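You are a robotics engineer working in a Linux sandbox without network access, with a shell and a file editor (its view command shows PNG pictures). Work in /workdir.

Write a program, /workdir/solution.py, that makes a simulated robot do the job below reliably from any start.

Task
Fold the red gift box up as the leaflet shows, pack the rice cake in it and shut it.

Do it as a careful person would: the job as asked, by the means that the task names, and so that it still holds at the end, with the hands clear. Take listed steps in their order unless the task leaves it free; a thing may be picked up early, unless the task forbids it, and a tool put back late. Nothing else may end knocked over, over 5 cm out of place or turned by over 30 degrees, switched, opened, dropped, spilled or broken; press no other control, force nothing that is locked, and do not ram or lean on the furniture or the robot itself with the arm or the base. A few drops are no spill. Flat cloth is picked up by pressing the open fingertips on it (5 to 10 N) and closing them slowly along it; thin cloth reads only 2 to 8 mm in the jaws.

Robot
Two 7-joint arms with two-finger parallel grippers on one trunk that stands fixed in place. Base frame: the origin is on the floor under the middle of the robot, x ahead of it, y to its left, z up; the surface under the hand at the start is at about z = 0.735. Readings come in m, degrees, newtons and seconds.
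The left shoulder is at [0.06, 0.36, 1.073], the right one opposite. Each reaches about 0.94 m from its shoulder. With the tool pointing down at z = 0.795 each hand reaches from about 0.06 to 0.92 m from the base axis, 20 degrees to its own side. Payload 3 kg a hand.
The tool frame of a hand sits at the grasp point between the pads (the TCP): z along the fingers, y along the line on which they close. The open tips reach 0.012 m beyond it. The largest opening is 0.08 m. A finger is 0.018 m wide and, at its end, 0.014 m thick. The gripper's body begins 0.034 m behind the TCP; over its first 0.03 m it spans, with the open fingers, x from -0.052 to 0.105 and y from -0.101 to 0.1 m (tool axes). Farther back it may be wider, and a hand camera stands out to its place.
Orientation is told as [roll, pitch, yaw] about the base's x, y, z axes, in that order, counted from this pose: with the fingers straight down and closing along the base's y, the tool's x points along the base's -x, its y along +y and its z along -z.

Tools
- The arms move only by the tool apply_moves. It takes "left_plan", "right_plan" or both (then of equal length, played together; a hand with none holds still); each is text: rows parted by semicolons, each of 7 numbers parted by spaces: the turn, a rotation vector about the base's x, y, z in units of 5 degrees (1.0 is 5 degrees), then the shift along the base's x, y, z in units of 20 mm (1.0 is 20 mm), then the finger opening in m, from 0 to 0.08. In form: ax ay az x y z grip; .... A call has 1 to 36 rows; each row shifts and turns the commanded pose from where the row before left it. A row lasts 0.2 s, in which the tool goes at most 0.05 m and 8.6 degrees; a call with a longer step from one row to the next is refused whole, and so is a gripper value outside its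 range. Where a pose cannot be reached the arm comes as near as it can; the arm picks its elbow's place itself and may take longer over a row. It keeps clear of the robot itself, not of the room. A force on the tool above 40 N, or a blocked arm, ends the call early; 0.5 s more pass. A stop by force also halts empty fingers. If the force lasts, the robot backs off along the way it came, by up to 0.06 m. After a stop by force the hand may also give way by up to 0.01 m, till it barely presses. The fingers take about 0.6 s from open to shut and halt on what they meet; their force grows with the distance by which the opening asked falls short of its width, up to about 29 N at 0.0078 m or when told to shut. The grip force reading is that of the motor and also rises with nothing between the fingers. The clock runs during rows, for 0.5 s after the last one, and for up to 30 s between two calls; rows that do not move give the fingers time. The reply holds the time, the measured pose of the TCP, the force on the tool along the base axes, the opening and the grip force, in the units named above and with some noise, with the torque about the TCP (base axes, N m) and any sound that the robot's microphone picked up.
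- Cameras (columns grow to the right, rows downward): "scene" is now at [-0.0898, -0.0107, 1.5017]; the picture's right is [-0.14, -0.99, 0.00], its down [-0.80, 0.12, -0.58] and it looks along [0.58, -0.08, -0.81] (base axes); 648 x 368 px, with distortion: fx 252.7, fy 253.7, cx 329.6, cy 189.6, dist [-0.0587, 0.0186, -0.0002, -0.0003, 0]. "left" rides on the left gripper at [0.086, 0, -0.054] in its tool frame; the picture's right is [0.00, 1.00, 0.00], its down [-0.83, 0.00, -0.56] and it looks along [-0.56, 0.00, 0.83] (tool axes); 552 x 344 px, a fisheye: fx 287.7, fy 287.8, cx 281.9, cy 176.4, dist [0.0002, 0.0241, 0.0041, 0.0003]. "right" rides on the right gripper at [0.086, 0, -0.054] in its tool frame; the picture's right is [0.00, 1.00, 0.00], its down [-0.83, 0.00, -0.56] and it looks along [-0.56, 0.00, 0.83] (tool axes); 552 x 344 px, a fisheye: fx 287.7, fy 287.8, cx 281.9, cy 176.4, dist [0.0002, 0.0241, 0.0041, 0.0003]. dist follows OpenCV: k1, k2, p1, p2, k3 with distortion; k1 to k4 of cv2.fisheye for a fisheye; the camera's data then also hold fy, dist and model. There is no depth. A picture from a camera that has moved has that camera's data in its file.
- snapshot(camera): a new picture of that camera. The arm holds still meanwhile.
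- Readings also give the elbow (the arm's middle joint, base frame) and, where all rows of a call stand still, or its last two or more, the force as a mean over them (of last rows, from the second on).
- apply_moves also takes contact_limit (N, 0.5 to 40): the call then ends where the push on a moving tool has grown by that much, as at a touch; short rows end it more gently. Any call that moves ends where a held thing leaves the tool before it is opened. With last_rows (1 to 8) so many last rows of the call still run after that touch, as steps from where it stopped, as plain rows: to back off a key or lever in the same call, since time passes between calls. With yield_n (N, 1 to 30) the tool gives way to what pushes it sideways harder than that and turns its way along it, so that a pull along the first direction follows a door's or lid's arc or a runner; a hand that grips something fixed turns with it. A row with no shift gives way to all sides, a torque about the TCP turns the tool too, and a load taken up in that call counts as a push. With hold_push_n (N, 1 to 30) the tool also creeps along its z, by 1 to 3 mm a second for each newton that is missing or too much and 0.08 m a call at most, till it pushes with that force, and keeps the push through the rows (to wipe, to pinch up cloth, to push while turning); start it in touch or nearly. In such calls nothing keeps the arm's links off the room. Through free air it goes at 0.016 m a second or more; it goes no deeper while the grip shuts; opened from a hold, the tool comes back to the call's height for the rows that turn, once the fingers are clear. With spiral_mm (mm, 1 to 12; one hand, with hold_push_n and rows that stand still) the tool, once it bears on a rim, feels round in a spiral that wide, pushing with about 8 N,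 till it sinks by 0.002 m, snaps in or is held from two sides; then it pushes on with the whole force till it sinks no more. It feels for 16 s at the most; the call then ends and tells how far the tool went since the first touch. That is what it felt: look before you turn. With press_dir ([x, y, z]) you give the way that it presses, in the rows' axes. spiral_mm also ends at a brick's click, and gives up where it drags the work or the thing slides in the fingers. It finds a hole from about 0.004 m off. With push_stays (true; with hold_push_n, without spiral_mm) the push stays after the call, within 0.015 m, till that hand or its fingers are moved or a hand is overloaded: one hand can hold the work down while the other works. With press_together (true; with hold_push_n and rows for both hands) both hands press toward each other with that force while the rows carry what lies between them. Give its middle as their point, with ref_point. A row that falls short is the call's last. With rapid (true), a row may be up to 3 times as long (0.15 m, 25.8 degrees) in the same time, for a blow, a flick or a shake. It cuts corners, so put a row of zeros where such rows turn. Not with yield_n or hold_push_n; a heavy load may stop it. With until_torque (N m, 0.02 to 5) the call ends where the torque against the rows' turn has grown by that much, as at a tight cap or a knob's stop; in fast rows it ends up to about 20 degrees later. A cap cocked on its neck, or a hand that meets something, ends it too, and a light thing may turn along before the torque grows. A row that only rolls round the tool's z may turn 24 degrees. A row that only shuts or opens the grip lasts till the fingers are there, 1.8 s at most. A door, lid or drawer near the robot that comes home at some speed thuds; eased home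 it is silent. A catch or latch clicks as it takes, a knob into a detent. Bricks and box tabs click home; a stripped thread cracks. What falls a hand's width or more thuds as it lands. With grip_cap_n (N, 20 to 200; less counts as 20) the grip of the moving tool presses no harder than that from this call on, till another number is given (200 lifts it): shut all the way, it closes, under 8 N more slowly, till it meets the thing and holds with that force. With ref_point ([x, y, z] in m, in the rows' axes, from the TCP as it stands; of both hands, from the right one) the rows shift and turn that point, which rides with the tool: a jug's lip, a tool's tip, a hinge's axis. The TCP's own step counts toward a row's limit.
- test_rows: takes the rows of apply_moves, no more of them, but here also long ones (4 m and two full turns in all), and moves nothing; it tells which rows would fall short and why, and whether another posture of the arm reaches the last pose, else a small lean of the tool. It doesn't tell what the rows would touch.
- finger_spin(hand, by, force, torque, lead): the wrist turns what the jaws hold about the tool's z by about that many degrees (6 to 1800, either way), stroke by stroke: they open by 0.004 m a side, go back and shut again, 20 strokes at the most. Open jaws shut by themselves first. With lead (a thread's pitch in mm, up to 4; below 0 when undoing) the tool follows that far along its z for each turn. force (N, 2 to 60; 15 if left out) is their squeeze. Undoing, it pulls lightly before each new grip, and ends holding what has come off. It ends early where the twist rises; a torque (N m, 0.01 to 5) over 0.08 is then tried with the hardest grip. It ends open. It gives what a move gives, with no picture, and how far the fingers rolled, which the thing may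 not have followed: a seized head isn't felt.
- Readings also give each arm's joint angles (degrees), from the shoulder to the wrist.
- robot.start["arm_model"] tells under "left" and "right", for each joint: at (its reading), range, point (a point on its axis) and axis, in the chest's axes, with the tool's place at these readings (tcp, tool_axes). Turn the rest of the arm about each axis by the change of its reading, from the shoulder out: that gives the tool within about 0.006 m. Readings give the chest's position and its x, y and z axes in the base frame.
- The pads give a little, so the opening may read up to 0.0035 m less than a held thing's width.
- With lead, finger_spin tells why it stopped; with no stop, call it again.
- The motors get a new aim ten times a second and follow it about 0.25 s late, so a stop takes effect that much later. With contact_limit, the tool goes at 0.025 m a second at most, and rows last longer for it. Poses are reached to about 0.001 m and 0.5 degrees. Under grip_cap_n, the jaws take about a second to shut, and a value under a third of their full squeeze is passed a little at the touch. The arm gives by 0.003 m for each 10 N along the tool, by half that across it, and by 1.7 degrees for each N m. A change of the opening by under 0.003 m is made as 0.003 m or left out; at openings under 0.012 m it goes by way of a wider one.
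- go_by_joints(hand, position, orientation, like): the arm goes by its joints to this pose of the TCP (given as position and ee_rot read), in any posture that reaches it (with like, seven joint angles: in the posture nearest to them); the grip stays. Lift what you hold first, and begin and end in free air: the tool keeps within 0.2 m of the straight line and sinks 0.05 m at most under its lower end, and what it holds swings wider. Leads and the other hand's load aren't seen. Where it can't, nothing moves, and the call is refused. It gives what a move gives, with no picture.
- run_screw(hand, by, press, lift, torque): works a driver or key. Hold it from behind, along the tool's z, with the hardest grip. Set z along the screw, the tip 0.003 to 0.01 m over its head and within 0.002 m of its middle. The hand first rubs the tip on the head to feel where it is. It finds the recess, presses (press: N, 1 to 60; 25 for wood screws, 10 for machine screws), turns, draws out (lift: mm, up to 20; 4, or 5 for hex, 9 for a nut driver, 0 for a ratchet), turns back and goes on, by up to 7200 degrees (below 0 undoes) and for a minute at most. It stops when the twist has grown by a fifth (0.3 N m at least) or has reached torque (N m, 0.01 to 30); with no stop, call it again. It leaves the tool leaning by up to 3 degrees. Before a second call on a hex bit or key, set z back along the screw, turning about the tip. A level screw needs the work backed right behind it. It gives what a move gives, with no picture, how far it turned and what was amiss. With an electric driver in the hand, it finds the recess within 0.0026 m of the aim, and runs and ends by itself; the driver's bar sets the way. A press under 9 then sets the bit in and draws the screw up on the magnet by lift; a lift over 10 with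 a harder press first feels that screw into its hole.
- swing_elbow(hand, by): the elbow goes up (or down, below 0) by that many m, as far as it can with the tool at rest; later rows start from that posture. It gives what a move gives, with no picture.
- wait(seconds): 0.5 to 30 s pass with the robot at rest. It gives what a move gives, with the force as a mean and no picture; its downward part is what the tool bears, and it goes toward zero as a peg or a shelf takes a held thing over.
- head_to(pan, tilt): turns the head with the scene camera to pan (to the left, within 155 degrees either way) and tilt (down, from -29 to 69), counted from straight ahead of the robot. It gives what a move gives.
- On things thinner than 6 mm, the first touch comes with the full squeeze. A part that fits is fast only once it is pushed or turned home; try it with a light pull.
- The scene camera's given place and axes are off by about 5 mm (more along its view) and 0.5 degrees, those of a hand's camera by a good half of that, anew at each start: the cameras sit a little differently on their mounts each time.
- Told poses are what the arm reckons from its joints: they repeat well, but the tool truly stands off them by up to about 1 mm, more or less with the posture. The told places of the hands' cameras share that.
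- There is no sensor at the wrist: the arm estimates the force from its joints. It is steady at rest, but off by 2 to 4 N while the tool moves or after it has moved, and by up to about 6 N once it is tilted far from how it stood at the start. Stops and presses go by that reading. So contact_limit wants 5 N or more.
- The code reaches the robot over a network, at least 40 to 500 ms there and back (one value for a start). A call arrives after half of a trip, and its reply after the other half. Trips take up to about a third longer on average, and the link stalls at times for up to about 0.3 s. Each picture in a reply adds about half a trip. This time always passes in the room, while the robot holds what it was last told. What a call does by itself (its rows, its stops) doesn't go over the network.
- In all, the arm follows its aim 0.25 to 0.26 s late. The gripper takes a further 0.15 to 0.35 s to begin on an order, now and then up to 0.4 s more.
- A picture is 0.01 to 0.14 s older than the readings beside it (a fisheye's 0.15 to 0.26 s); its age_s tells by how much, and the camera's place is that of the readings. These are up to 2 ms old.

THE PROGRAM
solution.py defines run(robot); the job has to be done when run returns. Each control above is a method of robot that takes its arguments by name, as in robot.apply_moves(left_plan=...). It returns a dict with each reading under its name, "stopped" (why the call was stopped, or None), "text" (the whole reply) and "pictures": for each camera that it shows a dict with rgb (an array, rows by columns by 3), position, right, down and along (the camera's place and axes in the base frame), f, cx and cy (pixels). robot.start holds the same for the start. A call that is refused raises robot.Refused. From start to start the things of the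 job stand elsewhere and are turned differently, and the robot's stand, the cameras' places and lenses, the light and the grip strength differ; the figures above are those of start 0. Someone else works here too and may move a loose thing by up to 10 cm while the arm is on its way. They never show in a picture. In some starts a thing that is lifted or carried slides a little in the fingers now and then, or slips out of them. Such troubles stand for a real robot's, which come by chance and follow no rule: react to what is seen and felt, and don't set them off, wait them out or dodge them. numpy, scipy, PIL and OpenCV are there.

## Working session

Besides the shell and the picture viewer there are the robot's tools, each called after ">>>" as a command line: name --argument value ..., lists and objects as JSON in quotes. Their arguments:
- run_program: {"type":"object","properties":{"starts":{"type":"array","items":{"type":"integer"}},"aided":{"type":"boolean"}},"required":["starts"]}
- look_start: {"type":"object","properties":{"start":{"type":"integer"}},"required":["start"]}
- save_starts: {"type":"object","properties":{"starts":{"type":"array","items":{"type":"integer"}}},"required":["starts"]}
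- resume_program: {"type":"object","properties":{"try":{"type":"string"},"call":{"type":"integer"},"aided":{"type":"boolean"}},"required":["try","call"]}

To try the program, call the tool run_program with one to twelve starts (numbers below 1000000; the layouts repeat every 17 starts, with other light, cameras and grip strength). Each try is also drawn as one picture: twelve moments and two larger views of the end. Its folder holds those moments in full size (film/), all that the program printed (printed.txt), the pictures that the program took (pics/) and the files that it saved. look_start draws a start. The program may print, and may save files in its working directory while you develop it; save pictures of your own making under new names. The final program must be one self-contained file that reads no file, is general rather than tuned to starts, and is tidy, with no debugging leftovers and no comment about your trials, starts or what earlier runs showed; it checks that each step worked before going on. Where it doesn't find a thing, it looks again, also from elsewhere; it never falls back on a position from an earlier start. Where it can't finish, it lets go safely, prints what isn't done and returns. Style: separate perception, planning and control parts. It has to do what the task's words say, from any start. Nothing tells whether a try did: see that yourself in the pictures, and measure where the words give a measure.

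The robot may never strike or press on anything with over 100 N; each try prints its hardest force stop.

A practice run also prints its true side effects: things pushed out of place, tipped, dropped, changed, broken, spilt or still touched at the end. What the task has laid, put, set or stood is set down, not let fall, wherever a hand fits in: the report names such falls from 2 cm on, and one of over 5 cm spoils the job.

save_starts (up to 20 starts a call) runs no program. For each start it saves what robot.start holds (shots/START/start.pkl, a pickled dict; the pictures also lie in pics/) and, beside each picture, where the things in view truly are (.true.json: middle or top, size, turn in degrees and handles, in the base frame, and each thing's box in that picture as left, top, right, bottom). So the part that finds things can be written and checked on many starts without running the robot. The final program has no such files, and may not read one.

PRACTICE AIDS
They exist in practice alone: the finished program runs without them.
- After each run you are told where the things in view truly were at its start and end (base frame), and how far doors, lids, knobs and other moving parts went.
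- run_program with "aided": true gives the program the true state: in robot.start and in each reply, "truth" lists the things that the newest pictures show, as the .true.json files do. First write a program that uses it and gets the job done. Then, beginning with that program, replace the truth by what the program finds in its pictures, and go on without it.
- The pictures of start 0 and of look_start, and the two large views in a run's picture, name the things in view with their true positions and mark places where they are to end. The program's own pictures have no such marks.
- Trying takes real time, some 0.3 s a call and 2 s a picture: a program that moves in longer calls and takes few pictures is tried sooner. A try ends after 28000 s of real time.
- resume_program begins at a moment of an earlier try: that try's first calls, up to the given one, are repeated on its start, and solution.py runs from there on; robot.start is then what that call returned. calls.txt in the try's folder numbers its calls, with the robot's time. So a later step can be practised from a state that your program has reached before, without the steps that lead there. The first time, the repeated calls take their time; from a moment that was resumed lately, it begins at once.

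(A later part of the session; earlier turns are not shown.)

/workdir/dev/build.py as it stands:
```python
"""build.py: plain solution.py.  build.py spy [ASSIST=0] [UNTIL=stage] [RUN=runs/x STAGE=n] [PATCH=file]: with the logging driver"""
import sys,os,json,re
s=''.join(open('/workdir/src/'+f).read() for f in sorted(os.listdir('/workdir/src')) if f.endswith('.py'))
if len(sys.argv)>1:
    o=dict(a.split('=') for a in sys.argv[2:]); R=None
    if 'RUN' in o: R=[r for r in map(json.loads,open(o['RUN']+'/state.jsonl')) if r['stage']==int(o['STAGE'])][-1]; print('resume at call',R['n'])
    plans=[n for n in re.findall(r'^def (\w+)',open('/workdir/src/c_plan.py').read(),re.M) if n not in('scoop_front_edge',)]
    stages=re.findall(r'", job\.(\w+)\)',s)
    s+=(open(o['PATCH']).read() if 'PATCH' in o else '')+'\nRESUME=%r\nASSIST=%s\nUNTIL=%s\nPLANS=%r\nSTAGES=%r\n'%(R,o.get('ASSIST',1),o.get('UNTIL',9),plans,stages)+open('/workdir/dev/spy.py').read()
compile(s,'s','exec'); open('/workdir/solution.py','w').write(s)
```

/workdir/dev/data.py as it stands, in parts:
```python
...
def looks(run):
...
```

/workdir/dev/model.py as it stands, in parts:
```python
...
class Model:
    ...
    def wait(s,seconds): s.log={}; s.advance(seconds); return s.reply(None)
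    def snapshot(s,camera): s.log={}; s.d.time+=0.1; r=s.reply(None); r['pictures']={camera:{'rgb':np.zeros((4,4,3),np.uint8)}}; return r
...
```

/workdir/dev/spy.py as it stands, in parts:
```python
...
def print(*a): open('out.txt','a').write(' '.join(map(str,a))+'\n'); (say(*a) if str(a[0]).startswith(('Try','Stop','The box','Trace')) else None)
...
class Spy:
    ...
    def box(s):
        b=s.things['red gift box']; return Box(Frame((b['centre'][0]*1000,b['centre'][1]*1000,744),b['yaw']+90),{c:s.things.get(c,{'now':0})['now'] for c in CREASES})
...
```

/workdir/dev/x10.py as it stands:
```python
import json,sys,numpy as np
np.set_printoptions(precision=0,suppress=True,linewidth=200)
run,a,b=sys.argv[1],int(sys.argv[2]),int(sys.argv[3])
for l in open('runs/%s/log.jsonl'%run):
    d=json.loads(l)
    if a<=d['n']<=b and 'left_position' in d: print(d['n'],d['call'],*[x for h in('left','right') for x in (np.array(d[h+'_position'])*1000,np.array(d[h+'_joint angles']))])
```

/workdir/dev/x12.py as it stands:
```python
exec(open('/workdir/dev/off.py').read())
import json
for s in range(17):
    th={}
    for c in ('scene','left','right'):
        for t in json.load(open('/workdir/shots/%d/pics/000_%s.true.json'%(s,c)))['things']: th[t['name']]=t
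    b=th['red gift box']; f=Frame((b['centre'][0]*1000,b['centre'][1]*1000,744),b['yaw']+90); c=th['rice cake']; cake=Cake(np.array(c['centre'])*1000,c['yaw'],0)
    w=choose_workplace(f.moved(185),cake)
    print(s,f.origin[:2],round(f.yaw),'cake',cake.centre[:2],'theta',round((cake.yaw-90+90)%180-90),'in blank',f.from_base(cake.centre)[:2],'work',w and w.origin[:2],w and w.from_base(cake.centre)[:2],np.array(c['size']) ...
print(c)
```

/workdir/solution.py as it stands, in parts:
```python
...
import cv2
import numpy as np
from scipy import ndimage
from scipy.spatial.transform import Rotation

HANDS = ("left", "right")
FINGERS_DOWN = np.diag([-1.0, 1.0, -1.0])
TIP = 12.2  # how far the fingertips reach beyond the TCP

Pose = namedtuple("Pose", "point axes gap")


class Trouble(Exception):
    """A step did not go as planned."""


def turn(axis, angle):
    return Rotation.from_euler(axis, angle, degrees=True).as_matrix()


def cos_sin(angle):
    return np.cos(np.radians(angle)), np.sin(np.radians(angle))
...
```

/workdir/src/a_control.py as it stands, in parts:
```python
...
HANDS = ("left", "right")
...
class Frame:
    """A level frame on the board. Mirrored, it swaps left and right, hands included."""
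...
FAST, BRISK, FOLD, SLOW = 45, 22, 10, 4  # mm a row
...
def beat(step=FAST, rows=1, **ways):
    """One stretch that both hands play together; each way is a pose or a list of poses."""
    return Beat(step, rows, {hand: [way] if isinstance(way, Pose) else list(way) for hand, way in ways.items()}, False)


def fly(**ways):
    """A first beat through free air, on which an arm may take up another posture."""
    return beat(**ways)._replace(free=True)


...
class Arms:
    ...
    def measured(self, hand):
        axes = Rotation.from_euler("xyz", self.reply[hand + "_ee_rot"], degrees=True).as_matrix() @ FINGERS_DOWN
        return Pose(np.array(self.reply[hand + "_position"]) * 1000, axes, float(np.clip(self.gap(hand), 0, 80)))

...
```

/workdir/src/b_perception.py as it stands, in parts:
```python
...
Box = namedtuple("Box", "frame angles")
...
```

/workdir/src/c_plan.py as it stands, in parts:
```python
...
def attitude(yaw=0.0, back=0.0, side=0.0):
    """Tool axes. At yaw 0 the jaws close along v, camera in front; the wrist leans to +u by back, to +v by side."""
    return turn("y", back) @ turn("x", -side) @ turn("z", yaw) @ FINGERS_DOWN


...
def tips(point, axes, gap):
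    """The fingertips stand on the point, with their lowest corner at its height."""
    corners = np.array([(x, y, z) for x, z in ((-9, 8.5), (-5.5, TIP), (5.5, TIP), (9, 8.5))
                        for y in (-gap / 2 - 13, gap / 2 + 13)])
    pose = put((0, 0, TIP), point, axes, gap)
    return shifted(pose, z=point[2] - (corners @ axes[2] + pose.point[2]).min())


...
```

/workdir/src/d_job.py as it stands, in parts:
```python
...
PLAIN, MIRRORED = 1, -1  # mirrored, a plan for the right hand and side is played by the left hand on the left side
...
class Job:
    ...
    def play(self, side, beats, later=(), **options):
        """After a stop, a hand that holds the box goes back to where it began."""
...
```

```bash
cd /workdir; python3 dev/x10.py 065_start308 34 44 | cut -c1-250; python3 dev/x12.py
```

```text
34 apply_moves [331. 154. 762.] [ -32.   40.   37.  147. -124.   -2.   30.] [351.  -8. 930.] [-37.  26.  84. 136. -16.  54.  61.]
35 apply_moves [331. 154. 762.] [ -32.   40.   37.  147. -124.   -2.   30.] [461. -12. 971.] [-29.  32.  72. 117. -19.  67.  56.]
39 swing_elbow [332. 153. 762.] [ -67.   67.   57.  156. -108.   31.   -7.] [460. -12. 970.] [-29.  31.  72. 117. -19.  67.  56.]
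40 apply_moves [313. 134. 842.] [-58.  13.  82. 174. -26.  -8. -44.] [ 413. -125.  964.] [-76.  26. 108. 143. -24.  55.  54.]
41 apply_moves [314. 134. 843.] [-58.  13.  83. 174. -26.  -8. -43.] [ 415. -126.  983.] [-78.  28. 111. 142. -24.  59.  55.]
42 apply_moves [313. 134. 843.] [-58.  13.  83. 174. -26.  -8. -43.] [ 421. -139.  996.] [-80.  31. 112. 141. -25.  62.  54.]
0 [ 386. -192.] 1 cake [488.  82.] theta 87 in blank [107. 272.] work None None [142.  46.  41.]
1 [425. -85.] -1 cake [563. 227.] theta -40 in blank [133. 314.] work [ 455. -160.] [ 94. 391.] [142.  46.  41.]
2 [370. -21.] 0 cake [546. 253.] theta -49 in blank [176. 274.] work [ 440. -160.] [ 92. 416.] [142.  46.  41.]
3 [ 409. -230.] 2 cake [550.  29.] theta 56 in blank [150. 254.] work [ 435. -195.] [107. 228.] [142.  46.  41.]
4 [ 376. -140.] 4 cake [486. 136.] theta 79 in blank [129. 268.] work [ 450. -240.] [ 23. 377.] [142.  46.  41.]
5 [ 464. -135.] 2 cake [605. 141.] theta -79 in blank [151. 271.] work [ 455. -160.] [139. 306.] [142.  46.  41.]
6 [ 434. -140.] -1 cake [545.  95.] theta -31 in blank [107. 237.] work [ 445. -200.] [ 90. 298.] [142.  46.  41.]
7 [ 617. -108.] 47 cake [569. 121.] theta -39 in blank [135. 191.] work None None [142.  46.  41.]
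8 [ 432. -186.] -3 cake [484. 213.] theta -72 in blank [ 31. 401.] work [ 455. -195.] [ 15. 409.] [142.  46.  41.]
9 [ 431. -131.] -1 cake [556. 110.] theta 37 in blank [121. 243.] work [ 450. -160.] [ 97. 274.] [142.  46.  41.]
10 [ 385. -126.] 1 cake [511. 109.] theta -76 in blank [130. 233.] work None None [142.  46.  41.]
11 [ 421. -139.] 1 cake [598. 118.] theta -26 in blank [181. 254.] work [ 455. -160.] [133. 283.] [142.  46.  41.]
12 [ 437. -170.] 2 cake [479. 181.] theta 88 in blank [ 54. 349.] work [ 455. -205.] [ 11. 387.] [142.  46.  41.]
13 [ 420. -109.] 1 cake [524. 124.] theta -2 in blank [108. 231.] work [ 455. -180.] [ 58. 306.] [142.  46.  41.]
14 [383. -75.] 1 cake [549. 181.] theta -71 in blank [170. 253.] work [ 430. -160.] [107. 345.] [142.  46.  41.]
15 [ 364. -133.] 2 cake [507. 112.] theta 40 in blank [151. 240.] work [ 435. -220.] [ 60. 334.] [142.  46.  41.]
16 [476. -72.] 3 cake [621. 244.] theta 57 in blank [161. 308.] work [ 455. -160.] [152. 410.] [142.  46.  41.]
{'name': 'rice cake', 'centre': [0.621, 0.244, 0.761], 'size': [0.142, 0.046, 0.041], 'yaw': -33.0, 'tilt': 7, 'foot_top_z': [0.733, 0.789], 'box': [504, 136, 563, 208]}
```

>>> resume_program --try "065_start316" --call 206 --aided true

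```text
start 316: the program ran to its end; ended at 405 s after 29 calls; force stops 0; side effects: none; picture: runs/066_start316/film.png
truly, at the start (base frame, m): red gift box middle [0.385, -0.126, 0.745], turned -89.0 degrees; rice cake middle [0.511, 0.109, 0.765], turned -166.0 degrees; red gift box inside top [0.389, -0.126, 0.747], turned -89.0 degrees; red gift box right inner wall middle [0.39, -0.319, 0.745], turned to -0.0 degrees (shut 90.0, open 0.0); red gift box right lid wing middle [0.538, -0.23, 0.745], turned to 0.0 degrees (shut 90.0, open 0.0); red gift box right back ear middle [0.462, -0.239, 0.745], turned to 0.0 degrees (shut 90.0, open 0.0); red gift box right wall top middle [0.389, -0.287, 0.745], turned to -0.0 degrees (shut 90.0, open 0.0); red gift box left lid wing middle [0.532, -0.014, 0.745], turned to 0.0 degrees (shut 90.0, open 0.0); red gift box right outer wall middle [0.388, -0.254, 0.745], turned to 0.0 degrees (shut 90.0, open 0.0); red gift box left back ear middle [0.456, -0.009, 0.745], turned to 0.0 degrees (shut 90.0, open 0.0); red gift box left inner wall middle [0.38, 0.067, 0.745], turned to -0.0 degrees (shut 90.0, open 0.0); red gift box left wall top middle [0.381, 0.035, 0.745], turned to -0.0 degrees (shut 90.0, open 0.0); red gift box left outer wall middle [0.382, 0.002, 0.745], turned to 0.0 degrees (shut 90.0, open 0.0); gift box leaflet middle [0.748, -0.117, 0.877], turned -89.0 degrees; red gift box right front ear middle [0.313, -0.243, 0.745], turned to -0.0 degrees (shut 90.0, open 0.0); red gift box lid middle [0.535, -0.122, 0.745], turned to -0.0 degrees (shut 90.0, open 0.0)
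truly, at the end (base frame, m): red gift box left wall top middle [0.472, -0.065, 0.805], turned to 84.4 degrees (shut 90.0, open 0.0); red gift box right wall top middle [0.471, -0.256, 0.805], turned to 82.8 degrees (shut 90.0, open 0.0); red gift box left outer wall middle [0.472, -0.062, 0.775], turned to 89.5 degrees (shut 90.0, open 0.0); red gift box right outer wall middle [0.471, -0.259, 0.775], turned to 89.6 degrees (shut 90.0, open 0.0); red gift box left lid wing middle [0.474, -0.073, 0.782], turned to 88.9 degrees (shut 90.0, open 0.0); red gift box left inner wall middle [0.472, -0.069, 0.776], turned to 94.8 degrees (shut 90.0, open 0.0); red gift box right inner wall middle [0.471, -0.252, 0.777], turned to 96.4 degrees (shut 90.0, open 0.0); red gift box lid middle [0.473, -0.16, 0.803], turned to 91.5 degrees (shut 90.0, open 0.0); red gift box front wall middle [0.424, -0.16, 0.775], turned to 89.5 degrees (shut 90.0, open 0.0); gift box work board middle [0.57, -0.121, 0.739], turned -88.0 degrees; gift box leaflet middle [0.749, -0.117, 0.877], turned -88.0 degrees
truly, parts that move: red gift box right inner wall turns from 90 (shut) to 0 (open) degrees: -0 at the start, -0 to 110.4 on the way, 96.4 at the end; red gift box right lid wing turns from 90 (shut) to 0 (open) degrees: 0 at the start, -0.5 to 109 on the way, 88.9 at the end; red gift box right back ear turns from 90 (shut) to 0 (open) degrees: 0 at the start, -0.1 to 89.9 on the way, 89.4 at the end; red gift box right wall top turns from 90 (shut) to 0 (open) degrees: -0 at the start, -0 to 91.7 on the way, 82.8 at the end; red gift box left lid wing turns from 90 (shut) to 0 (open) degrees: 0 at the start, 0 to 114.6 on the way, 88.9 at the end; red gift box right outer wall turns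 from 90 (shut) to 0 (open) degrees: 0 at the start, 0 to 90.4 on the way, 89.6 at the end; red gift box left back ear turns from 90 (shut) to 0 (open) degrees: 0 at the start, 0 to 91.2 on the way, 89.4 at the end; red gift box left inner wall turns from 90 (shut) to 0 (open) degrees: -0 at the start, -0 to 109.6 on the way, 94.8 at the end
The box is folded, packed and shut.
```

```bash
cd /workdir; cut -c1-230 runs/066_start316/out.txt; cat > dev/replay.py <<'EOF'
"""replay.py RUN n0 [n1] [split]: solution.py re-sends the logged calls after n0 and prints the truth"""
import sys,json
run,n0=sys.argv[1],int(sys.argv[2]); n1=int(sys.argv[3]) if len(sys.argv)>3 else 999
calls=[(r['n'],r['call'],r['args']) for r in map(json.loads,open('/workdir/runs/%s/log.jsonl'%run)) if n0<r['n']<=n1]
open('/workdir/solution.py','w').write('''
import numpy as np
CALLS=%r
def run(robot):
    T={}; was={}
    for n,c,a in CALLS:
        r=getattr(robot,c)(**a)
        for t in r.get('truth',[]): T[t['name'].replace('red gift box ','')]=t
        if c!='apply_moves' and not (c=='snapshot' and a.get('camera')=='right'): continue
        b=T.get('red gift box'); k=T.get('rice cake'); s=''
        if b:
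            s='box %%s y%%.1f t%%d'%%(np.round(np.array(b['centre'])*1000,1),b['yaw']+90,b['tilt'])
            if k:
                y=np.radians(b['yaw']+90); d=(np.array(k['centre'])-b['centre'])*1000
                s+=' cake u%%.0f v%%.0f z%%.0f y%%.0f'%%(d[0]*np.cos(y)+d[1]*np.sin(y),d[1]*np.cos(y)-d[0]*np.sin(y),d[2],k['yaw']-b['yaw'])
        now={q:t['now'] for q,t in T.items() if 'now' in t}
        s+=' '+' '.join('%%s=%%.0f'%%(q,v) for q,v in now.items() if abs(v-was.get(q,-99))>1.5); was.update({q:v for q,v in now.items() if abs(v-was.get(q,-99))>1.5})
        open('out.txt','a').write('%%d %%s %%s | L%%s R%%s %%s\\n'%%(n,c[:4],s,np.round(r['left_force']),np.round(r['right_force']),(r.get('stopped') or '')[:40]))
'''%calls)
EOF
python3 dev/replay.py 065_start316 206
```

```text
208 take_wings+wings_in+crease_lid t=366 d[-6.  3.] y1 t0 | Lid=32 T=64 lfe=89 lbe=89 lw=87 lo=90 lt=84 li=95 rfe=89 rbe=89 rw=87 ro=90 rt=83 ri=96 | l[0. 1. 0.] g34.8/0 r[ 0.  0. -0.] g34.8/0 
    look 211 1.1s guess[ 2. -3. -1.] got[ 1.  0. -1.]  
212 hold_wall_top~ t=373 d[3. 2.] y3 t0 | F=89 B=90 Lid=41 | l[ 0.  2. -1.] g34.8/0 r[-4. -2. 20.] g39.8/0 
    look 215 0.4s guess[ 0. -2. -3.] got[ 1.  1. -1.]  
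218 take_ridge+lower_lid+tuck_in+press_lid~ t=389 d[ 0. -1.] y1 t0 | Lid=91 T=88 lw=89 rw=89 | l[ 0.  0. -1.] g31.0/0 r[-3.  3. 19.] g40.3/2 STOP stopped in row 14 (left hand): the held thing left the tool; the commanded pose is n
219 park t=392 d[ 0. -1.] y1 t0 |  | l[1. 1. 0.] g31.0/0 r[-0. -0. -1.] g39.8/0 
220 park~ t=394 d[ 0. -1.] y1 t0 |  | l[ 1.  1. -0.] g40.0/0 r[-0. -0. -1.] g39.8/0 
    look 223 0.6s guess[-0.  1. -1.] got[ 1. -0. -1.]  
    down True
227 press_lid_home~ t=400 d[-1.  0.] y1 t0 |  | l[ 1.  1. -0.] g0.0/33 r[ 1. -1.  0.] g39.8/0 
228 park t=401 d[-1.  0.] y1 t0 |  | l[ 1.  1. -1.] g0.0/34 r[-1. -1. -1.] g39.8/0 
229 park~ t=403 d[-1.  0.] y1 t0 |  | l[ 1.  1. -1.] g40.0/0 r[ 1. -0. -1.] g39.8/0 
    look 232 0.8s guess[ 1. -0. -1.] got[ 1. -1. -1.]  
    down True
The box is folded, packed and shut.
```

>>> resume_program --try "065_start316" --call 206 --aided true

```text
start 316: the program crashed; ended at 366 s after 5 calls; force stops 0; side effects: none; picture: runs/067_start316/film.png
truly, at the start (base frame, m): red gift box middle [0.385, -0.126, 0.745], turned -89.0 degrees; rice cake middle [0.511, 0.109, 0.765], turned -166.0 degrees; red gift box inside top [0.389, -0.126, 0.747], turned -89.0 degrees; red gift box right inner wall middle [0.39, -0.319, 0.745], turned to -0.0 degrees (shut 90.0, open 0.0); red gift box right lid wing middle [0.538, -0.23, 0.745], turned to 0.0 degrees (shut 90.0, open 0.0); red gift box right back ear middle [0.462, -0.239, 0.745], turned to 0.0 degrees (shut 90.0, open 0.0); red gift box right wall top middle [0.389, -0.287, 0.745], turned to -0.0 degrees (shut 90.0, open 0.0); red gift box left lid wing middle [0.532, -0.014, 0.745], turned to 0.0 degrees (shut 90.0, open 0.0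); red gift box right outer wall middle [0.388, -0.254, 0.745], turned to 0.0 degrees (shut 90.0, open 0.0); red gift box left back ear middle [0.456, -0.009, 0.745], turned to 0.0 degrees (shut 90.0, open 0.0); red gift box left inner wall middle [0.38, 0.067, 0.745], turned to -0.0 degrees (shut 90.0, open 0.0); red gift box left wall top middle [0.381, 0.035, 0.745], turned to -0.0 degrees (shut 90.0, open 0.0); red gift box left outer wall middle [0.382, 0.002, 0.745], turned to 0.0 degrees (shut 90.0, open 0.0); gift box leaflet middle [0.748, -0.117, 0.877], turned -89.0 degrees; red gift box right front ear middle [0.313, -0.243, 0.745], turned to -0.0 degrees (shut 90.0, open 0.0); red gift box lid middle [0.535, -0.122, 0.745], turned to -0.0 degrees (shut 90.0, open 0.0)
truly, at the end (base frame, m): red gift box middle [0.467, -0.161, 0.745], turned -92.0 degrees; rice cake middle [0.481, -0.156, 0.767], turned -94.0 degrees; red gift box inside top [0.471, -0.161, 0.747], turned -92.0 degrees; red gift box left lid wing middle [0.474, -0.072, 0.831], turned to 86.3 degrees (shut 90.0, open 0.0); red gift box right lid wing middle [0.467, -0.249, 0.831], turned to 86.3 degrees (shut 90.0, open 0.0); red gift box left wall top middle [0.471, -0.065, 0.805], turned to 84.4 degrees (shut 90.0, open 0.0); red gift box right wall top middle [0.463, -0.256, 0.805], turned to 82.8 degrees (shut 90.0, open 0.0); red gift box left outer wall middle [0.471, -0.062, 0.775], turned to 89.5 degrees (shut 90.0, open 0.0); red gift box left inner wall middle [0.471, -0.069, 0.776], turned to 94.9 degrees (shut 90.0, open 0.0); red gift box right outer wall middle [0.463, -0.259, 0.775], turned to 89.6 degrees (shut 90.0, open 0.0); red gift box right inner wall middle [0.463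, -0.252, 0.777], turned to 96.5 degrees (shut 90.0, open 0.0); red gift box lid middle [0.488, -0.161, 0.842], turned to 30.8 degrees (shut 90.0, open 0.0); red gift box tuck flap middle [0.439, -0.159, 0.878], turned to 64.1 degrees (shut 90.0, open 0.0); red gift box back wall middle [0.513, -0.163, 0.775], turned to 91.3 degrees (shut 90.0, open 0.0); gift box work board middle [0.57, -0.121, 0.739], turned -88.0 degrees; red gift box front wall middle [0.42, -0.159, 0.775], turned to 89.4 degrees (shut 90.0, open 0.0)
truly, parts that move: red gift box right inner wall turns from 90 (shut) to 0 (open) degrees: -0 at the start, -0 to 96.5 on the way, 96.5 at the end; red gift box right lid wing turns from 90 (shut) to 0 (open) degrees: 0 at the start, 0 to 108.6 on the way, 86.3 at the end; red gift box right back ear turns from 90 (shut) to 0 (open) degrees: 0 at the start, 0 to 0 on the way, 0 at the end; red gift box right wall top turns from 90 (shut) to 0 (open) degrees: -0 at the start, -0 to 82.8 on the way, 82.8 at the end; red gift box left lid wing turns from 90 (shut) to 0 (open) degrees: 0 at the start, 0 to 117.7 on the way, 86.3 at the end; red gift box right outer wall turns from 90 (shut) to 0 (open) degrees: 0 at the start, 0 to 89.6 on the way, 89.6 at the end; red gift box left back ear turns from 90 (shut) to 0 (open) degrees: 0 at the start, 0 to 0 on the way, 0 at the end; red gift box left inner wall turns from 90 (shut) to 0 (open) degrees: -0 at the start, -0 to 94.9 on the way, 94.9 at the end
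Traceback (most recent call last):
  File "solution.py", line 18, in run
    open('out.txt','a').write('%d %s %s | L%s R%s %s\n'%(n,c[:4],s,np.round(r['left_force']),np.round(r['right_force']),(r.get('stopped') or '')[:40]))
                                                                            ~^^^^^^^^^^^^^^
KeyError: 'left_force'
```

```bash
cd /workdir; sed -i "s/r=getattr(robot,c)(\*\*a)/r={**R,**getattr(robot,c)(**a)}; R=r/; s/T={}; was={}/T={}; was={}; R=robot.start/" dev/replay.py; python3 dev/replay.py 065_start316 206; python3 - <<'EOF'
import json
for r in map(json.loads,open('/workdir/runs/065_start316/looks.jsonl')):
    if r['n']>195 and r['what']=='box': print(r['n'],[round(x,1) for x in r['got'][0][0]],round(r['got'][0][1],1),{k:round(v) for k,v in r['got'][1].items() if k in('lid','back wall','tuck flap')})
EOF
```

```text
201 [472.0, -164.5, 744.0] -3.3 {'back wall': 90, 'lid': -16, 'tuck flap': 62}
206 [472.0, -165.4, 744.0] -3.2 {'back wall': 90, 'lid': -16, 'tuck flap': 62}
211 [469.7, -157.1, 744.0] -2.5 {'back wall': 90, 'lid': 30, 'tuck flap': 61}
215 [478.0, -151.9, 744.0] 0.5 {'back wall': 90, 'lid': 41, 'tuck flap': 64}
223 [475.3, -152.8, 744.0] 3.3 {'back wall': 91, 'lid': 90, 'tuck flap': 88}
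230 [478.6, -150.7, 744.0] 4.5 {'back wall': 90, 'lid': 49, 'tuck flap': 49}
238 [476.1, -150.1, 744.0] 6.3 {'back wall': 90, 'lid': 85, 'tuck flap': 88}
247 [476.3, -150.3, 744.0] 6.2 {'back wall': 91, 'lid': 84, 'tuck flap': 88}
```

>>> resume_program --try "065_start316" --call 206 --aided true

```text
start 316: the program ran to its end; ended at 415 s after 44 calls; force stops 2, the hardest at 46 N; side effects: none; picture: runs/068_start316/film.png
truly, at the start (base frame, m): red gift box middle [0.385, -0.126, 0.745], turned -89.0 degrees; rice cake middle [0.511, 0.109, 0.765], turned -166.0 degrees; red gift box inside top [0.389, -0.126, 0.747], turned -89.0 degrees; red gift box right inner wall middle [0.39, -0.319, 0.745], turned to -0.0 degrees (shut 90.0, open 0.0); red gift box right lid wing middle [0.538, -0.23, 0.745], turned to 0.0 degrees (shut 90.0, open 0.0); red gift box right back ear middle [0.462, -0.239, 0.745], turned to 0.0 degrees (shut 90.0, open 0.0); red gift box right wall top middle [0.389, -0.287, 0.745], turned to -0.0 degrees (shut 90.0, open 0.0); red gift box left lid wing middle [0.532, -0.014, 0.745], turned to 0.0 degrees (shut 90.0, open 0.0); red gift box right outer wall middle [0.388, -0.254, 0.745], turned to 0.0 degrees (shut 90.0, open 0.0); red gift box left back ear middle [0.456, -0.009, 0.745], turned to 0.0 degrees (shut 90.0, open 0.0); red gift box left inner wall middle [0.38, 0.067, 0.745], turned to -0.0 degrees (shut 90.0, open 0.0); red gift box left wall top middle [0.381, 0.035, 0.745], turned to -0.0 degrees (shut 90.0, open 0.0); red gift box left outer wall middle [0.382, 0.002, 0.745], turned to 0.0 degrees (shut 90.0, open 0.0); gift box leaflet middle [0.748, -0.117, 0.877], turned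 -89.0 degrees; red gift box right front ear middle [0.313, -0.243, 0.745], turned to -0.0 degrees (shut 90.0, open 0.0); red gift box lid middle [0.535, -0.122, 0.745], turned to -0.0 degrees (shut 90.0, open 0.0)
truly, at the end (base frame, m): rice cake middle [0.499, -0.196, 0.767], turned -151.0 degrees; red gift box right lid wing middle [0.417, -0.239, 0.819], turned to 87.9 degrees (shut 90.0, open 0.0); red gift box lid middle [0.499, -0.205, 0.835], turned to 47.0 degrees (shut 90.0, open 0.0); red gift box right wall top middle [0.411, -0.244, 0.805], turned to 82.7 degrees (shut 90.0, open 0.0); red gift box back wall middle [0.516, -0.234, 0.775], turned to 90.7 degrees (shut 90.0, open 0.0); red gift box right inner wall middle [0.414, -0.242, 0.777], turned to 96.5 degrees (shut 90.0, open 0.0); red gift box right outer wall middle [0.408, -0.246, 0.775], turned to 89.6 degrees (shut 90.0, open 0.0); red gift box tuck flap middle [0.471, -0.158, 0.85], turned to 75.4 degrees (shut 90.0, open 0.0); red gift box left lid wing middle [0.567, -0.148, 0.819], turned to 87.9 degrees (shut 90.0, open 0.0); red gift box left wall top middle [0.574, -0.145, 0.805], turned to 84.5 degrees (shut 90.0, open 0.0); red gift box front wall middle [0.469, -0.155, 0.775], turned to 90.7 degrees (shut 90.0, open 0.0); red gift box left outer wall middle [0.577, -0.144, 0.775], turned to 89.5 degrees (shut 90.0, open 0.0); gift box work board middle [0.57, -0.121, 0.739], turned -88.0 degrees; gift box leaflet middle [0.749, -0.117, 0.877], turned -88.0 degrees
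truly, parts that move: red gift box right inner wall turns from 90 (shut) to 0 (open) degrees: -0 at the start, -0 to 96.5 on the way, 96.5 at the end; red gift box right lid wing turns from 90 (shut) to 0 (open) degrees: 0 at the start, 0 to 110 on the way, 87.9 at the end; red gift box right back ear turns from 90 (shut) to 0 (open) degrees: 0 at the start, 0 to 0 on the way, 0 at the end; red gift box right wall top turns from 90 (shut) to 0 (open) degrees: -0 at the start, -0 to 82.8 on the way, 82.7 at the end; red gift box left lid wing turns from 90 (shut) to 0 (open) degrees: 0 at the start, 0 to 117.1 on the way, 87.9 at the end; red gift box right outer wall turns from 90 (shut) to 0 (open) degrees: 0 at the start, 0 to 90 on the way, 89.6 at the end; red gift box left back ear turns from 90 (shut) to 0 (open) degrees: 0 at the start, 0 to 0 on the way, 0 at the end; red gift box left inner wall turns from 90 (shut) to 0 (open) degrees: -0 at the start, -0 to 94.9 on the way, 94.8 at the end
```

```bash
cd /workdir; cat > dev/probe.py <<'EOF'
import numpy as np
def state(robot,T):
    for c in ('scene','left','right'):
        for t in robot.snapshot(camera=c).get('truth',[]): T[t['name'].replace('red gift box ','')]=t
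    g=lambda n:np.array(T[n]['centre'])*1000
    l,r=g('left outer wall'),g('right outer wall'); m=(l+r)/2; y=np.arctan2(-(l-r)[0],(l-r)[1]); s='box %s y%.1f'%(np.round(m,1),np.degrees(y))
    if 'rice cake' in T:
        d=g('rice cake')-m; s+=' cake u%.0f v%.0f z%.0f y%.0f'%(d[0]*np.cos(y)+d[1]*np.sin(y),d[1]*np.cos(y)-d[0]*np.sin(y),d[2],T['rice cake']['yaw']+90-np.degrees(y))
    print(s,' '.join('%s=%.0f'%(q,T[q]['now']) for q in ('lid','tuck flap','left lid wing','right lid wing','front wall','back wall') if q in T))
def run(robot): state(robot,{})
EOF
cp dev/probe.py solution.py
```

```text
(no output)
```

>>> resume_program --try "065_start316" --call 215 --aided true

```text
start 316: the program ran to its end; ended at 375 s after 3 calls; force stops 0; side effects: gift box lid is still touched; gift box right side is still touched; gift box right roll is still touched; picture: runs/069_start316/film.png
truly, at the start (base frame, m): red gift box middle [0.385, -0.126, 0.745], turned -89.0 degrees; rice cake middle [0.511, 0.109, 0.765], turned -166.0 degrees; red gift box inside top [0.389, -0.126, 0.747], turned -89.0 degrees; red gift box right inner wall middle [0.39, -0.319, 0.745], turned to -0.0 degrees (shut 90.0, open 0.0); red gift box right lid wing middle [0.538, -0.23, 0.745], turned to 0.0 degrees (shut 90.0, open 0.0); red gift box right back ear middle [0.462, -0.239, 0.745], turned to 0.0 degrees (shut 90.0, open 0.0); red gift box right wall top middle [0.389, -0.287, 0.745], turned to -0.0 degrees (shut 90.0, open 0.0); red gift box left lid wing middle [0.532, -0.014, 0.745], turned to 0.0 degrees (shut 90.0, open 0.0); red gift box right outer wall middle [0.388, -0.254, 0.745], turned to 0.0 degrees (shut 90.0, open 0.0); red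 gift box left back ear middle [0.456, -0.009, 0.745], turned to 0.0 degrees (shut 90.0, open 0.0); red gift box left inner wall middle [0.38, 0.067, 0.745], turned to -0.0 degrees (shut 90.0, open 0.0); red gift box left wall top middle [0.381, 0.035, 0.745], turned to -0.0 degrees (shut 90.0, open 0.0); red gift box left outer wall middle [0.382, 0.002, 0.745], turned to 0.0 degrees (shut 90.0, open 0.0); gift box leaflet middle [0.748, -0.117, 0.877], turned -89.0 degrees; red gift box right front ear middle [0.313, -0.243, 0.745], turned to -0.0 degrees (shut 90.0, open 0.0); red gift box lid middle [0.535, -0.122, 0.745], turned to -0.0 degrees (shut 90.0, open 0.0)
truly, at the end (base frame, m): red gift box middle [0.478, -0.153, 0.745], turned -89.0 degrees; rice cake middle [0.488, -0.149, 0.767], turned -90.0 degrees; red gift box inside top [0.482, -0.153, 0.747], turned -89.0 degrees; red gift box right wall top middle [0.48, -0.248, 0.805], turned to 82.8 degrees (shut 90.0, open 0.0); red gift box right lid wing middle [0.481, -0.241, 0.825], turned to 87.8 degrees (shut 90.0, open 0.0); red gift box right outer wall middle [0.48, -0.252, 0.775], turned to 89.6 degrees (shut 90.0, open 0.0); red gift box right inner wall middle [0.48, -0.245, 0.777], turned to 96.5 degrees (shut 90.0, open 0.0); red gift box left lid wing middle [0.477, -0.065, 0.825], turned to 87.7 degrees (shut 90.0, open 0.0); red gift box left wall top middle [0.476, -0.058, 0.805], turned to 84.4 degrees (shut 90.0, open 0.0); red gift box lid middle [0.495, -0.153, 0.839], turned to 40.5 degrees (shut 90.0, open 0.0); red gift box front wall middle [0.431, -0.154, 0.775], turned to 89.4 degrees (shut 90.0, open 0.0); red gift box tuck flap middle [0.441, -0.154, 0.866], turned to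 64.1 degrees (shut 90.0, open 0.0); red gift box left inner wall middle [0.476, -0.062, 0.776], turned to 94.9 degrees (shut 90.0, open 0.0); red gift box left outer wall middle [0.476, -0.055, 0.775], turned to 89.5 degrees (shut 90.0, open 0.0); red gift box back wall middle [0.524, -0.152, 0.775], turned to 89.9 degrees (shut 90.0, open 0.0); red gift box left front ear middle [0.449, -0.059, 0.774], turned to 89.4 degrees (shut 90.0, open 0.0)
truly, parts that move: red gift box right inner wall turns from 90 (shut) to 0 (open) degrees: -0 at the start, -0 to 96.5 on the way, 96.5 at the end; red gift box right lid wing turns from 90 (shut) to 0 (open) degrees: 0 at the start, 0 to 109.3 on the way, 87.8 at the end; red gift box right back ear turns from 90 (shut) to 0 (open) degrees: 0 at the start, 0 to 0 on the way, 0 at the end; red gift box right wall top turns from 90 (shut) to 0 (open) degrees: -0 at the start, -0 to 82.8 on the way, 82.8 at the end; red gift box left lid wing turns from 90 (shut) to 0 (open) degrees: 0 at the start, 0 to 117.9 on the way, 87.7 at the end; red gift box right outer wall turns from 90 (shut) to 0 (open) degrees: 0 at the start, 0 to 89.6 on the way, 89.6 at the end; red gift box left back ear turns from 90 (shut) to 0 (open) degrees: 0 at the start, 0 to 0 on the way, 0 at the end; red gift box left inner wall turns from 90 (shut) to 0 (open) degrees: -0 at the start, -0 to 94.9 on the way, 94.9 at the end
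box [ 478.  -153.5  775. ] y1.2 cake u10 v4 z-8 y-1 lid=40 tuck flap=64 left lid wing=88 right lid wing=88 front wall=89 back wall=90
```

>>> resume_program --try "065_start316" --call 235 --aided true

```text
start 316: the program ran to its end; ended at 417 s after 3 calls; force stops 0; side effects: none; picture: runs/070_start316/film.png
truly, at the start (base frame, m): red gift box middle [0.385, -0.126, 0.745], turned -89.0 degrees; rice cake middle [0.511, 0.109, 0.765], turned -166.0 degrees; red gift box inside top [0.389, -0.126, 0.747], turned -89.0 degrees; red gift box right inner wall middle [0.39, -0.319, 0.745], turned to -0.0 degrees (shut 90.0, open 0.0); red gift box right lid wing middle [0.538, -0.23, 0.745], turned to 0.0 degrees (shut 90.0, open 0.0); red gift box right back ear middle [0.462, -0.239, 0.745], turned to 0.0 degrees (shut 90.0, open 0.0); red gift box right wall top middle [0.389, -0.287, 0.745], turned to -0.0 degrees (shut 90.0, open 0.0); red gift box left lid wing middle [0.532, -0.014, 0.745], turned to 0.0 degrees (shut 90.0, open 0.0); red gift box right outer wall middle [0.388, -0.254, 0.745], turned to 0.0 degrees (shut 90.0, open 0.0); red gift box left back ear middle [0.456, -0.009, 0.745], turned to 0.0 degrees (shut 90.0, open 0.0); red gift box left inner wall middle [0.38, 0.067, 0.745], turned to -0.0 degrees (shut 90.0, open 0.0); red gift box left wall top middle [0.381, 0.035, 0.745], turned to -0.0 degrees (shut 90.0, open 0.0); red gift box left outer wall middle [0.382, 0.002, 0.745], turned to 0.0 degrees (shut 90.0, open 0.0); gift box leaflet middle [0.748, -0.117, 0.877], turned -89.0 degrees; red gift box right front ear middle [0.313, -0.243, 0.745], turned to -0.0 degrees (shut 90.0, open 0.0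); red gift box lid middle [0.535, -0.122, 0.745], turned to -0.0 degrees (shut 90.0, open 0.0)
truly, at the end (base frame, m): red gift box middle [0.475, -0.15, 0.745], turned -84.0 degrees; red gift box left wall top middle [0.465, -0.055, 0.805], turned to 84.4 degrees (shut 90.0, open 0.0); red gift box right wall top middle [0.486, -0.245, 0.805], turned to 82.8 degrees (shut 90.0, open 0.0); red gift box left lid wing middle [0.464, -0.063, 0.805], turned to 88.3 degrees (shut 90.0, open 0.0); red gift box right lid wing middle [0.483, -0.237, 0.805], turned to 88.3 degrees (shut 90.0, open 0.0); red gift box left outer wall middle [0.465, -0.052, 0.775], turned to 89.5 degrees (shut 90.0, open 0.0); red gift box right outer wall middle [0.486, -0.248, 0.775], turned to 89.5 degrees (shut 90.0, open 0.0); red gift box left inner wall middle [0.465, -0.059, 0.776], turned to 94.8 degrees (shut 90.0, open 0.0); red gift box lid middle [0.482, -0.149, 0.824], turned to 64.9 degrees (shut 90.0, open 0.0); red gift box tuck flap middle [0.437, -0.154, 0.818], turned to 104.1 degrees (shut 90.0, open 0.0); red gift box front wall middle [0.429, -0.155, 0.775], turned to 89.5 degrees (shut 90.0, open 0.0); gift box work board middle [0.57, -0.121, 0.739], turned -88.0 degrees; gift box leaflet middle [0.749, -0.117, 0.877], turned -88.0 degrees
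truly, parts that move: red gift box right inner wall turns from 90 (shut) to 0 (open) degrees: -0 at the start, -0 to 96.5 on the way, 96.5 at the end; red gift box right lid wing turns from 90 (shut) to 0 (open) degrees: 0 at the start, 0 to 88.9 on the way, 88.3 at the end; red gift box right back ear turns from 90 (shut) to 0 (open) degrees: 0 at the start, 0 to 0 on the way, 0 at the end; red gift box right wall top turns from 90 (shut) to 0 (open) degrees: -0 at the start, -0 to 82.8 on the way, 82.8 at the end; red gift box left lid wing turns from 90 (shut) to 0 (open) degrees: 0 at the start, 0 to 88.5 on the way, 88.3 at the end; red gift box right outer wall turns from 90 (shut) to 0 (open) degrees: 0 at the start, 0 to 90.4 on the way, 89.5 at the end; red gift box left back ear turns from 90 (shut) to 0 (open) degrees: 0 at the start, 0 to 0 on the way, 0 at the end; red gift box left inner wall turns from 90 (shut) to 0 (open) degrees: -0 at the start, -0 to 94.9 on the way, 94.8 at the end
box [ 475.5 -150.   775. ] y6.1 cake u10 v4 z-8 y-2 lid=65 tuck flap=104 left lid wing=88 right lid wing=88 front wall=90 back wall=89
```

```bash
cd /workdir; sed -n 592,605p src/c_plan.py; grep -h "click" runs/065_start31[0-7]/out.txt | cut -c1-60 | awk '{print $2}' | sort | uniq -c; for s in 309 310 311 312 313 314 315 317 321 307; do grep -A3 "take_ridge" runs/065_start$s/out.txt | grep -o "STOP stopped in row [0-9]*\|Lid=[0-9]*" | tr '\n' ' '; grep -A4 "press_lid_home" runs/065_start$s/out.txt | grep -o "Lid=[0-9]*"; done
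cat > dev/p_lid.py <<'EOF'
def _lid(s):
    s.arms.aim={h:s.arms.measured(h) for h in HANDS}
    s.box=Box(Frame((475.5,-150,744),6.1),{**s.box.angles,'lid':82,'tuck flap':96})
    def presser(z,u=-16): return tips((u,0,z),attitude(90,side=-15),0)
    def see():
        for c in ('scene','right'): SPY.snapshot(camera=c)
        print('   lid',SPY.things['lid']['now'],'tuck',SPY.things['tuck flap']['now'] if 'tuck flap' in SPY.things else None)
    see()
    s.play(MIRRORED,[fly(right=presser(130)),beat(BRISK,right=presser(84))]); see()
    for z in (66,62,60,58,60,64,70,90):
        s.play(MIRRORED,[beat(SLOW,right=presser(z))]); see()
    SPY.wait(seconds=3); see()
Job.shut_lid=_lid
EOF
python3 dev/build.py spy ASSIST=0 RUN=runs/065_start316 STAGE=7 PATCH=dev/p_lid.py
```

```text
def press_lid_home():
    """Shut jaws keep off the front edge, so they cannot lift the lid again as they leave."""
    def presser(z):
        return tips((-16, 0, z), attitude(90, side=-15), 0)
    return [fly(right=presser(120)),
            beat(FOLD, right=presser(72)),
            beat(3, right=presser(60)),
            beat(rows=2),
            beat(BRISK, right=presser(110))]
      8 press_side+squeeze_side
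      8 press_side+squeeze_side~
STOP stopped in row 13 Lid=90 Lid=91
STOP stopped in row 14 Lid=92 Lid=92
STOP stopped in row 7 STOP stopped in row 12 Lid=88 Lid=91
STOP stopped in row 13 Lid=92 Lid=92
STOP stopped in row 16 Lid=88 Lid=87
STOP stopped in row 17 Lid=92 Lid=90
STOP stopped in row 12 Lid=91 Lid=92
STOP stopped in row 7 STOP stopped in row 12 Lid=92 Lid=92
STOP stopped in row 13 Lid=93 Lid=94
STOP stopped in row 9 Lid=92 Lid=92
resume at call 206
```

>>> resume_program --try "065_start316" --call 235 --aided true

```text
start 316: the program ran to its end; ended at 433 s after 32 calls; force stops 0; side effects: none; picture: runs/071_start316/film.png
truly, at the start (base frame, m): red gift box middle [0.385, -0.126, 0.745], turned -89.0 degrees; rice cake middle [0.511, 0.109, 0.765], turned -166.0 degrees; red gift box inside top [0.389, -0.126, 0.747], turned -89.0 degrees; red gift box right inner wall middle [0.39, -0.319, 0.745], turned to -0.0 degrees (shut 90.0, open 0.0); red gift box right lid wing middle [0.538, -0.23, 0.745], turned to 0.0 degrees (shut 90.0, open 0.0); red gift box right back ear middle [0.462, -0.239, 0.745], turned to 0.0 degrees (shut 90.0, open 0.0); red gift box right wall top middle [0.389, -0.287, 0.745], turned to -0.0 degrees (shut 90.0, open 0.0); red gift box left lid wing middle [0.532, -0.014, 0.745], turned to 0.0 degrees (shut 90.0, open 0.0); red gift box right outer wall middle [0.388, -0.254, 0.745], turned to 0.0 degrees (shut 90.0, open 0.0); red gift box left back ear middle [0.456, -0.009, 0.745], turned to 0.0 degrees (shut 90.0, open 0.0); red gift box left inner wall middle [0.38, 0.067, 0.745], turned to -0.0 degrees (shut 90.0, open 0.0); red gift box left wall top middle [0.381, 0.035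, 0.745], turned to -0.0 degrees (shut 90.0, open 0.0); red gift box left outer wall middle [0.382, 0.002, 0.745], turned to 0.0 degrees (shut 90.0, open 0.0); gift box leaflet middle [0.748, -0.117, 0.877], turned -89.0 degrees; red gift box right front ear middle [0.313, -0.243, 0.745], turned to -0.0 degrees (shut 90.0, open 0.0); red gift box lid middle [0.535, -0.122, 0.745], turned to -0.0 degrees (shut 90.0, open 0.0)
truly, at the end (base frame, m): red gift box middle [0.476, -0.15, 0.745], turned -84.0 degrees; red gift box lid middle [0.477, -0.15, 0.803], turned to 91.5 degrees (shut 90.0, open 0.0); red gift box tuck flap middle [0.433, -0.155, 0.775], turned to 88.1 degrees (shut 90.0, open 0.0); red gift box front wall middle [0.43, -0.155, 0.775], turned to 89.5 degrees (shut 90.0, open 0.0); red gift box back wall middle [0.522, -0.145, 0.775], turned to 90.8 degrees (shut 90.0, open 0.0); red gift box left wall top middle [0.466, -0.055, 0.805], turned to 84.4 degrees (shut 90.0, open 0.0); red gift box right wall top middle [0.487, -0.244, 0.805], turned to 82.8 degrees (shut 90.0, open 0.0); red gift box left lid wing middle [0.469, -0.063, 0.781], turned to 89.0 degrees (shut 90.0, open 0.0); red gift box left inner wall middle [0.466, -0.059, 0.776], turned to 94.8 degrees (shut 90.0, open 0.0); red gift box left front ear middle [0.439, -0.058, 0.774], turned to 89.4 degrees (shut 90.0, open 0.0); red gift box right inner wall middle [0.486, -0.241, 0.777], turned to 96.5 degrees (shut 90.0, open 0.0); red gift box left outer wall middle [0.465, -0.052, 0.775], turned to 89.5 degrees (shut 90.0, open 0.0); red gift box right outer wall middle [0.487, -0.248, 0.775], turned to 89.6 degrees (shut 90.0, open 0.0); gift box work board middle [0.57, -0.121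, 0.739], turned -88.0 degrees; gift box leaflet middle [0.749, -0.117, 0.877], turned -88.0 degrees
truly, parts that move: red gift box right inner wall turns from 90 (shut) to 0 (open) degrees: -0 at the start, -0 to 96.5 on the way, 96.5 at the end; red gift box right lid wing turns from 90 (shut) to 0 (open) degrees: 0 at the start, 0 to 88.9 on the way, 88.9 at the end; red gift box right back ear turns from 90 (shut) to 0 (open) degrees: 0 at the start, 0 to 0 on the way, 0 at the end; red gift box right wall top turns from 90 (shut) to 0 (open) degrees: -0 at the start, -0 to 82.8 on the way, 82.8 at the end; red gift box left lid wing turns from 90 (shut) to 0 (open) degrees: 0 at the start, 0 to 89 on the way, 89 at the end; red gift box right outer wall turns from 90 (shut) to 0 (open) degrees: 0 at the start, 0 to 89.6 on the way, 89.6 at the end; red gift box left back ear turns from 90 (shut) to 0 (open) degrees: 0 at the start, 0 to 0 on the way, 0 at the end; red gift box left inner wall turns from 90 (shut) to 0 (open) degrees: -0 at the start, -0 to 94.8 on the way, 94.8 at the end
The box is folded, packed and shut.
```

```bash
cd /workdir; cut -c1-200 runs/071_start316/out.txt; python3 - <<'EOF'
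import json
for r in map(json.loads,open('/workdir/runs/065_start316/log.jsonl')):
    if r['n'] in (217,218,232,233,242) or 215<r['n']<243 and r['call']=='apply_moves':
        a=r['args']; print(r['n'],r['call'],{k:len(v.split(';')) for k,v in a.items() if 'plan' in k},r['left_position'],r['left_force'],round(r['left_finger_gap']*1000,1),r['left_grip_force'],(r['stopped'] or '')[:50])
EOF
```

```text
   lid 64.9 tuck 104.1
209 ~ t=419 d[-0.  0.] y-0 t0 | F=90 B=89 Lid=75 T=101 lfe=89 lw=89 lo=90 lt=84 li=95 rw=89 ro=90 rt=83 | l[ 1. -0.  1.] g0.0/34 r[ 0. -1. -1.] g39.8/0 
   lid 74.6 tuck 100.8
212 ~ t=421 d[-0.  0.] y-0 t0 | Lid=87 T=92 | l[-1.  1.  3.] g0.0/34 r[ 0. -0. -2.] g39.8/0 
   lid 87.2 tuck 92.1
215 ~ t=422 d[-0.  0.] y-0 t0 | Lid=90 T=89 ri=96 | l[-0.  1.  3.] g0.0/34 r[ 0. -0. -2.] g39.8/0 
   lid 90.1 tuck 89.4
218 ~ t=423 d[ 0. -0.] y-0 t0 |  | l[0. 1. 4.] g0.0/34 r[ 0. -0. -2.] g39.8/0 
   lid 91.4 tuck 88.1
221 ~ t=424 d[ 0. -0.] y-0 t0 |  | l[-2.  2.  6.] g0.0/34 r[ 0. -0. -2.] g39.8/0 
   lid 91.5 tuck 88.0
224 ~ t=425 d[ 0. -0.] y-0 t0 |  | l[-2.  2.  2.] g0.0/34 r[ 0. -0. -2.] g39.8/0 
   lid 91.5 tuck 88.0
227 ~ t=426 d[ 0. -0.] y-0 t0 |  | l[-0.  0. -0.] g0.0/34 r[ 0. -0. -2.] g39.8/0 
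   lid 91.5 tuck 88.1
230 ~ t=427 d[ 0. -0.] y-0 t0 |  | l[ 1.  0. -1.] g0.0/34 r[ 0. -0. -2.] g39.8/0 
   lid 91.5 tuck 88.1
233 ~ t=429 d[ 0. -0.] y-0 t0 |  | l[ 2.  1. -1.] g0.0/34 r[ 0. -0. -2.] g39.8/0 
   lid 91.5 tuck 88.1
   lid 91.5 tuck 88.1
The box is folded, packed and shut.
216 apply_moves {'left_plan': 36} [0.4644, -0.1546, 0.8406] [-0.6, 0.7, 1.1] 44.0 0.8 
217 apply_moves {'left_plan': 25} [0.4558, -0.1552, 0.8675] [-0.1, 2.3, 1.0] 31.5 1.0 stopped in row 25 (left hand): the held thing left
218 apply_moves {'left_plan': 3, 'right_plan': 3} [0.4561, -0.1544, 0.8675] [-1.2, 0.9, 1.0] 31.5 0.5 
219 apply_moves {'right_plan': 6} [0.4564, -0.154, 0.8675] [0.0, 1.4, 1.1] 31.2 0.1 
220 apply_moves {'left_plan': 7} [0.4761, 0.0936, 0.9315] [0.6, 1.2, 0.0] 40.5 0.1 
227 apply_moves {'right_plan': 11} [0.4756, 0.0935, 0.9318] [0.2, 1.9, -0.4] 40.5 0.0 
231 apply_moves {'left_plan': 36} [0.451, -0.1541, 0.8356] [2.5, 6.0, 13.9] 35.4 20.0 
232 apply_moves {'left_plan': 15} [0.4573, -0.1543, 0.8666] [0.2, 0.9, -1.6] 30.6 0.1 stopped in row 15 (left hand): the held thing left
233 apply_moves {'left_plan': 3, 'right_plan': 3} [0.4568, -0.1541, 0.8668] [0.1, 1.2, -1.2] 30.6 0.0 
234 apply_moves {'right_plan': 6} [0.4569, -0.154, 0.8669] [-0.9, -0.6, -1.9] 30.6 0.2 
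235 apply_moves {'left_plan': 7} [0.4593, 0.0936, 0.9316] [1.3, 0.6, -0.5] 39.6 0.1 
242 apply_moves {'left_plan': 20} [0.4596, -0.1483, 0.867] [1.7, 0.9, -0.3] 0.0 33.7 
```

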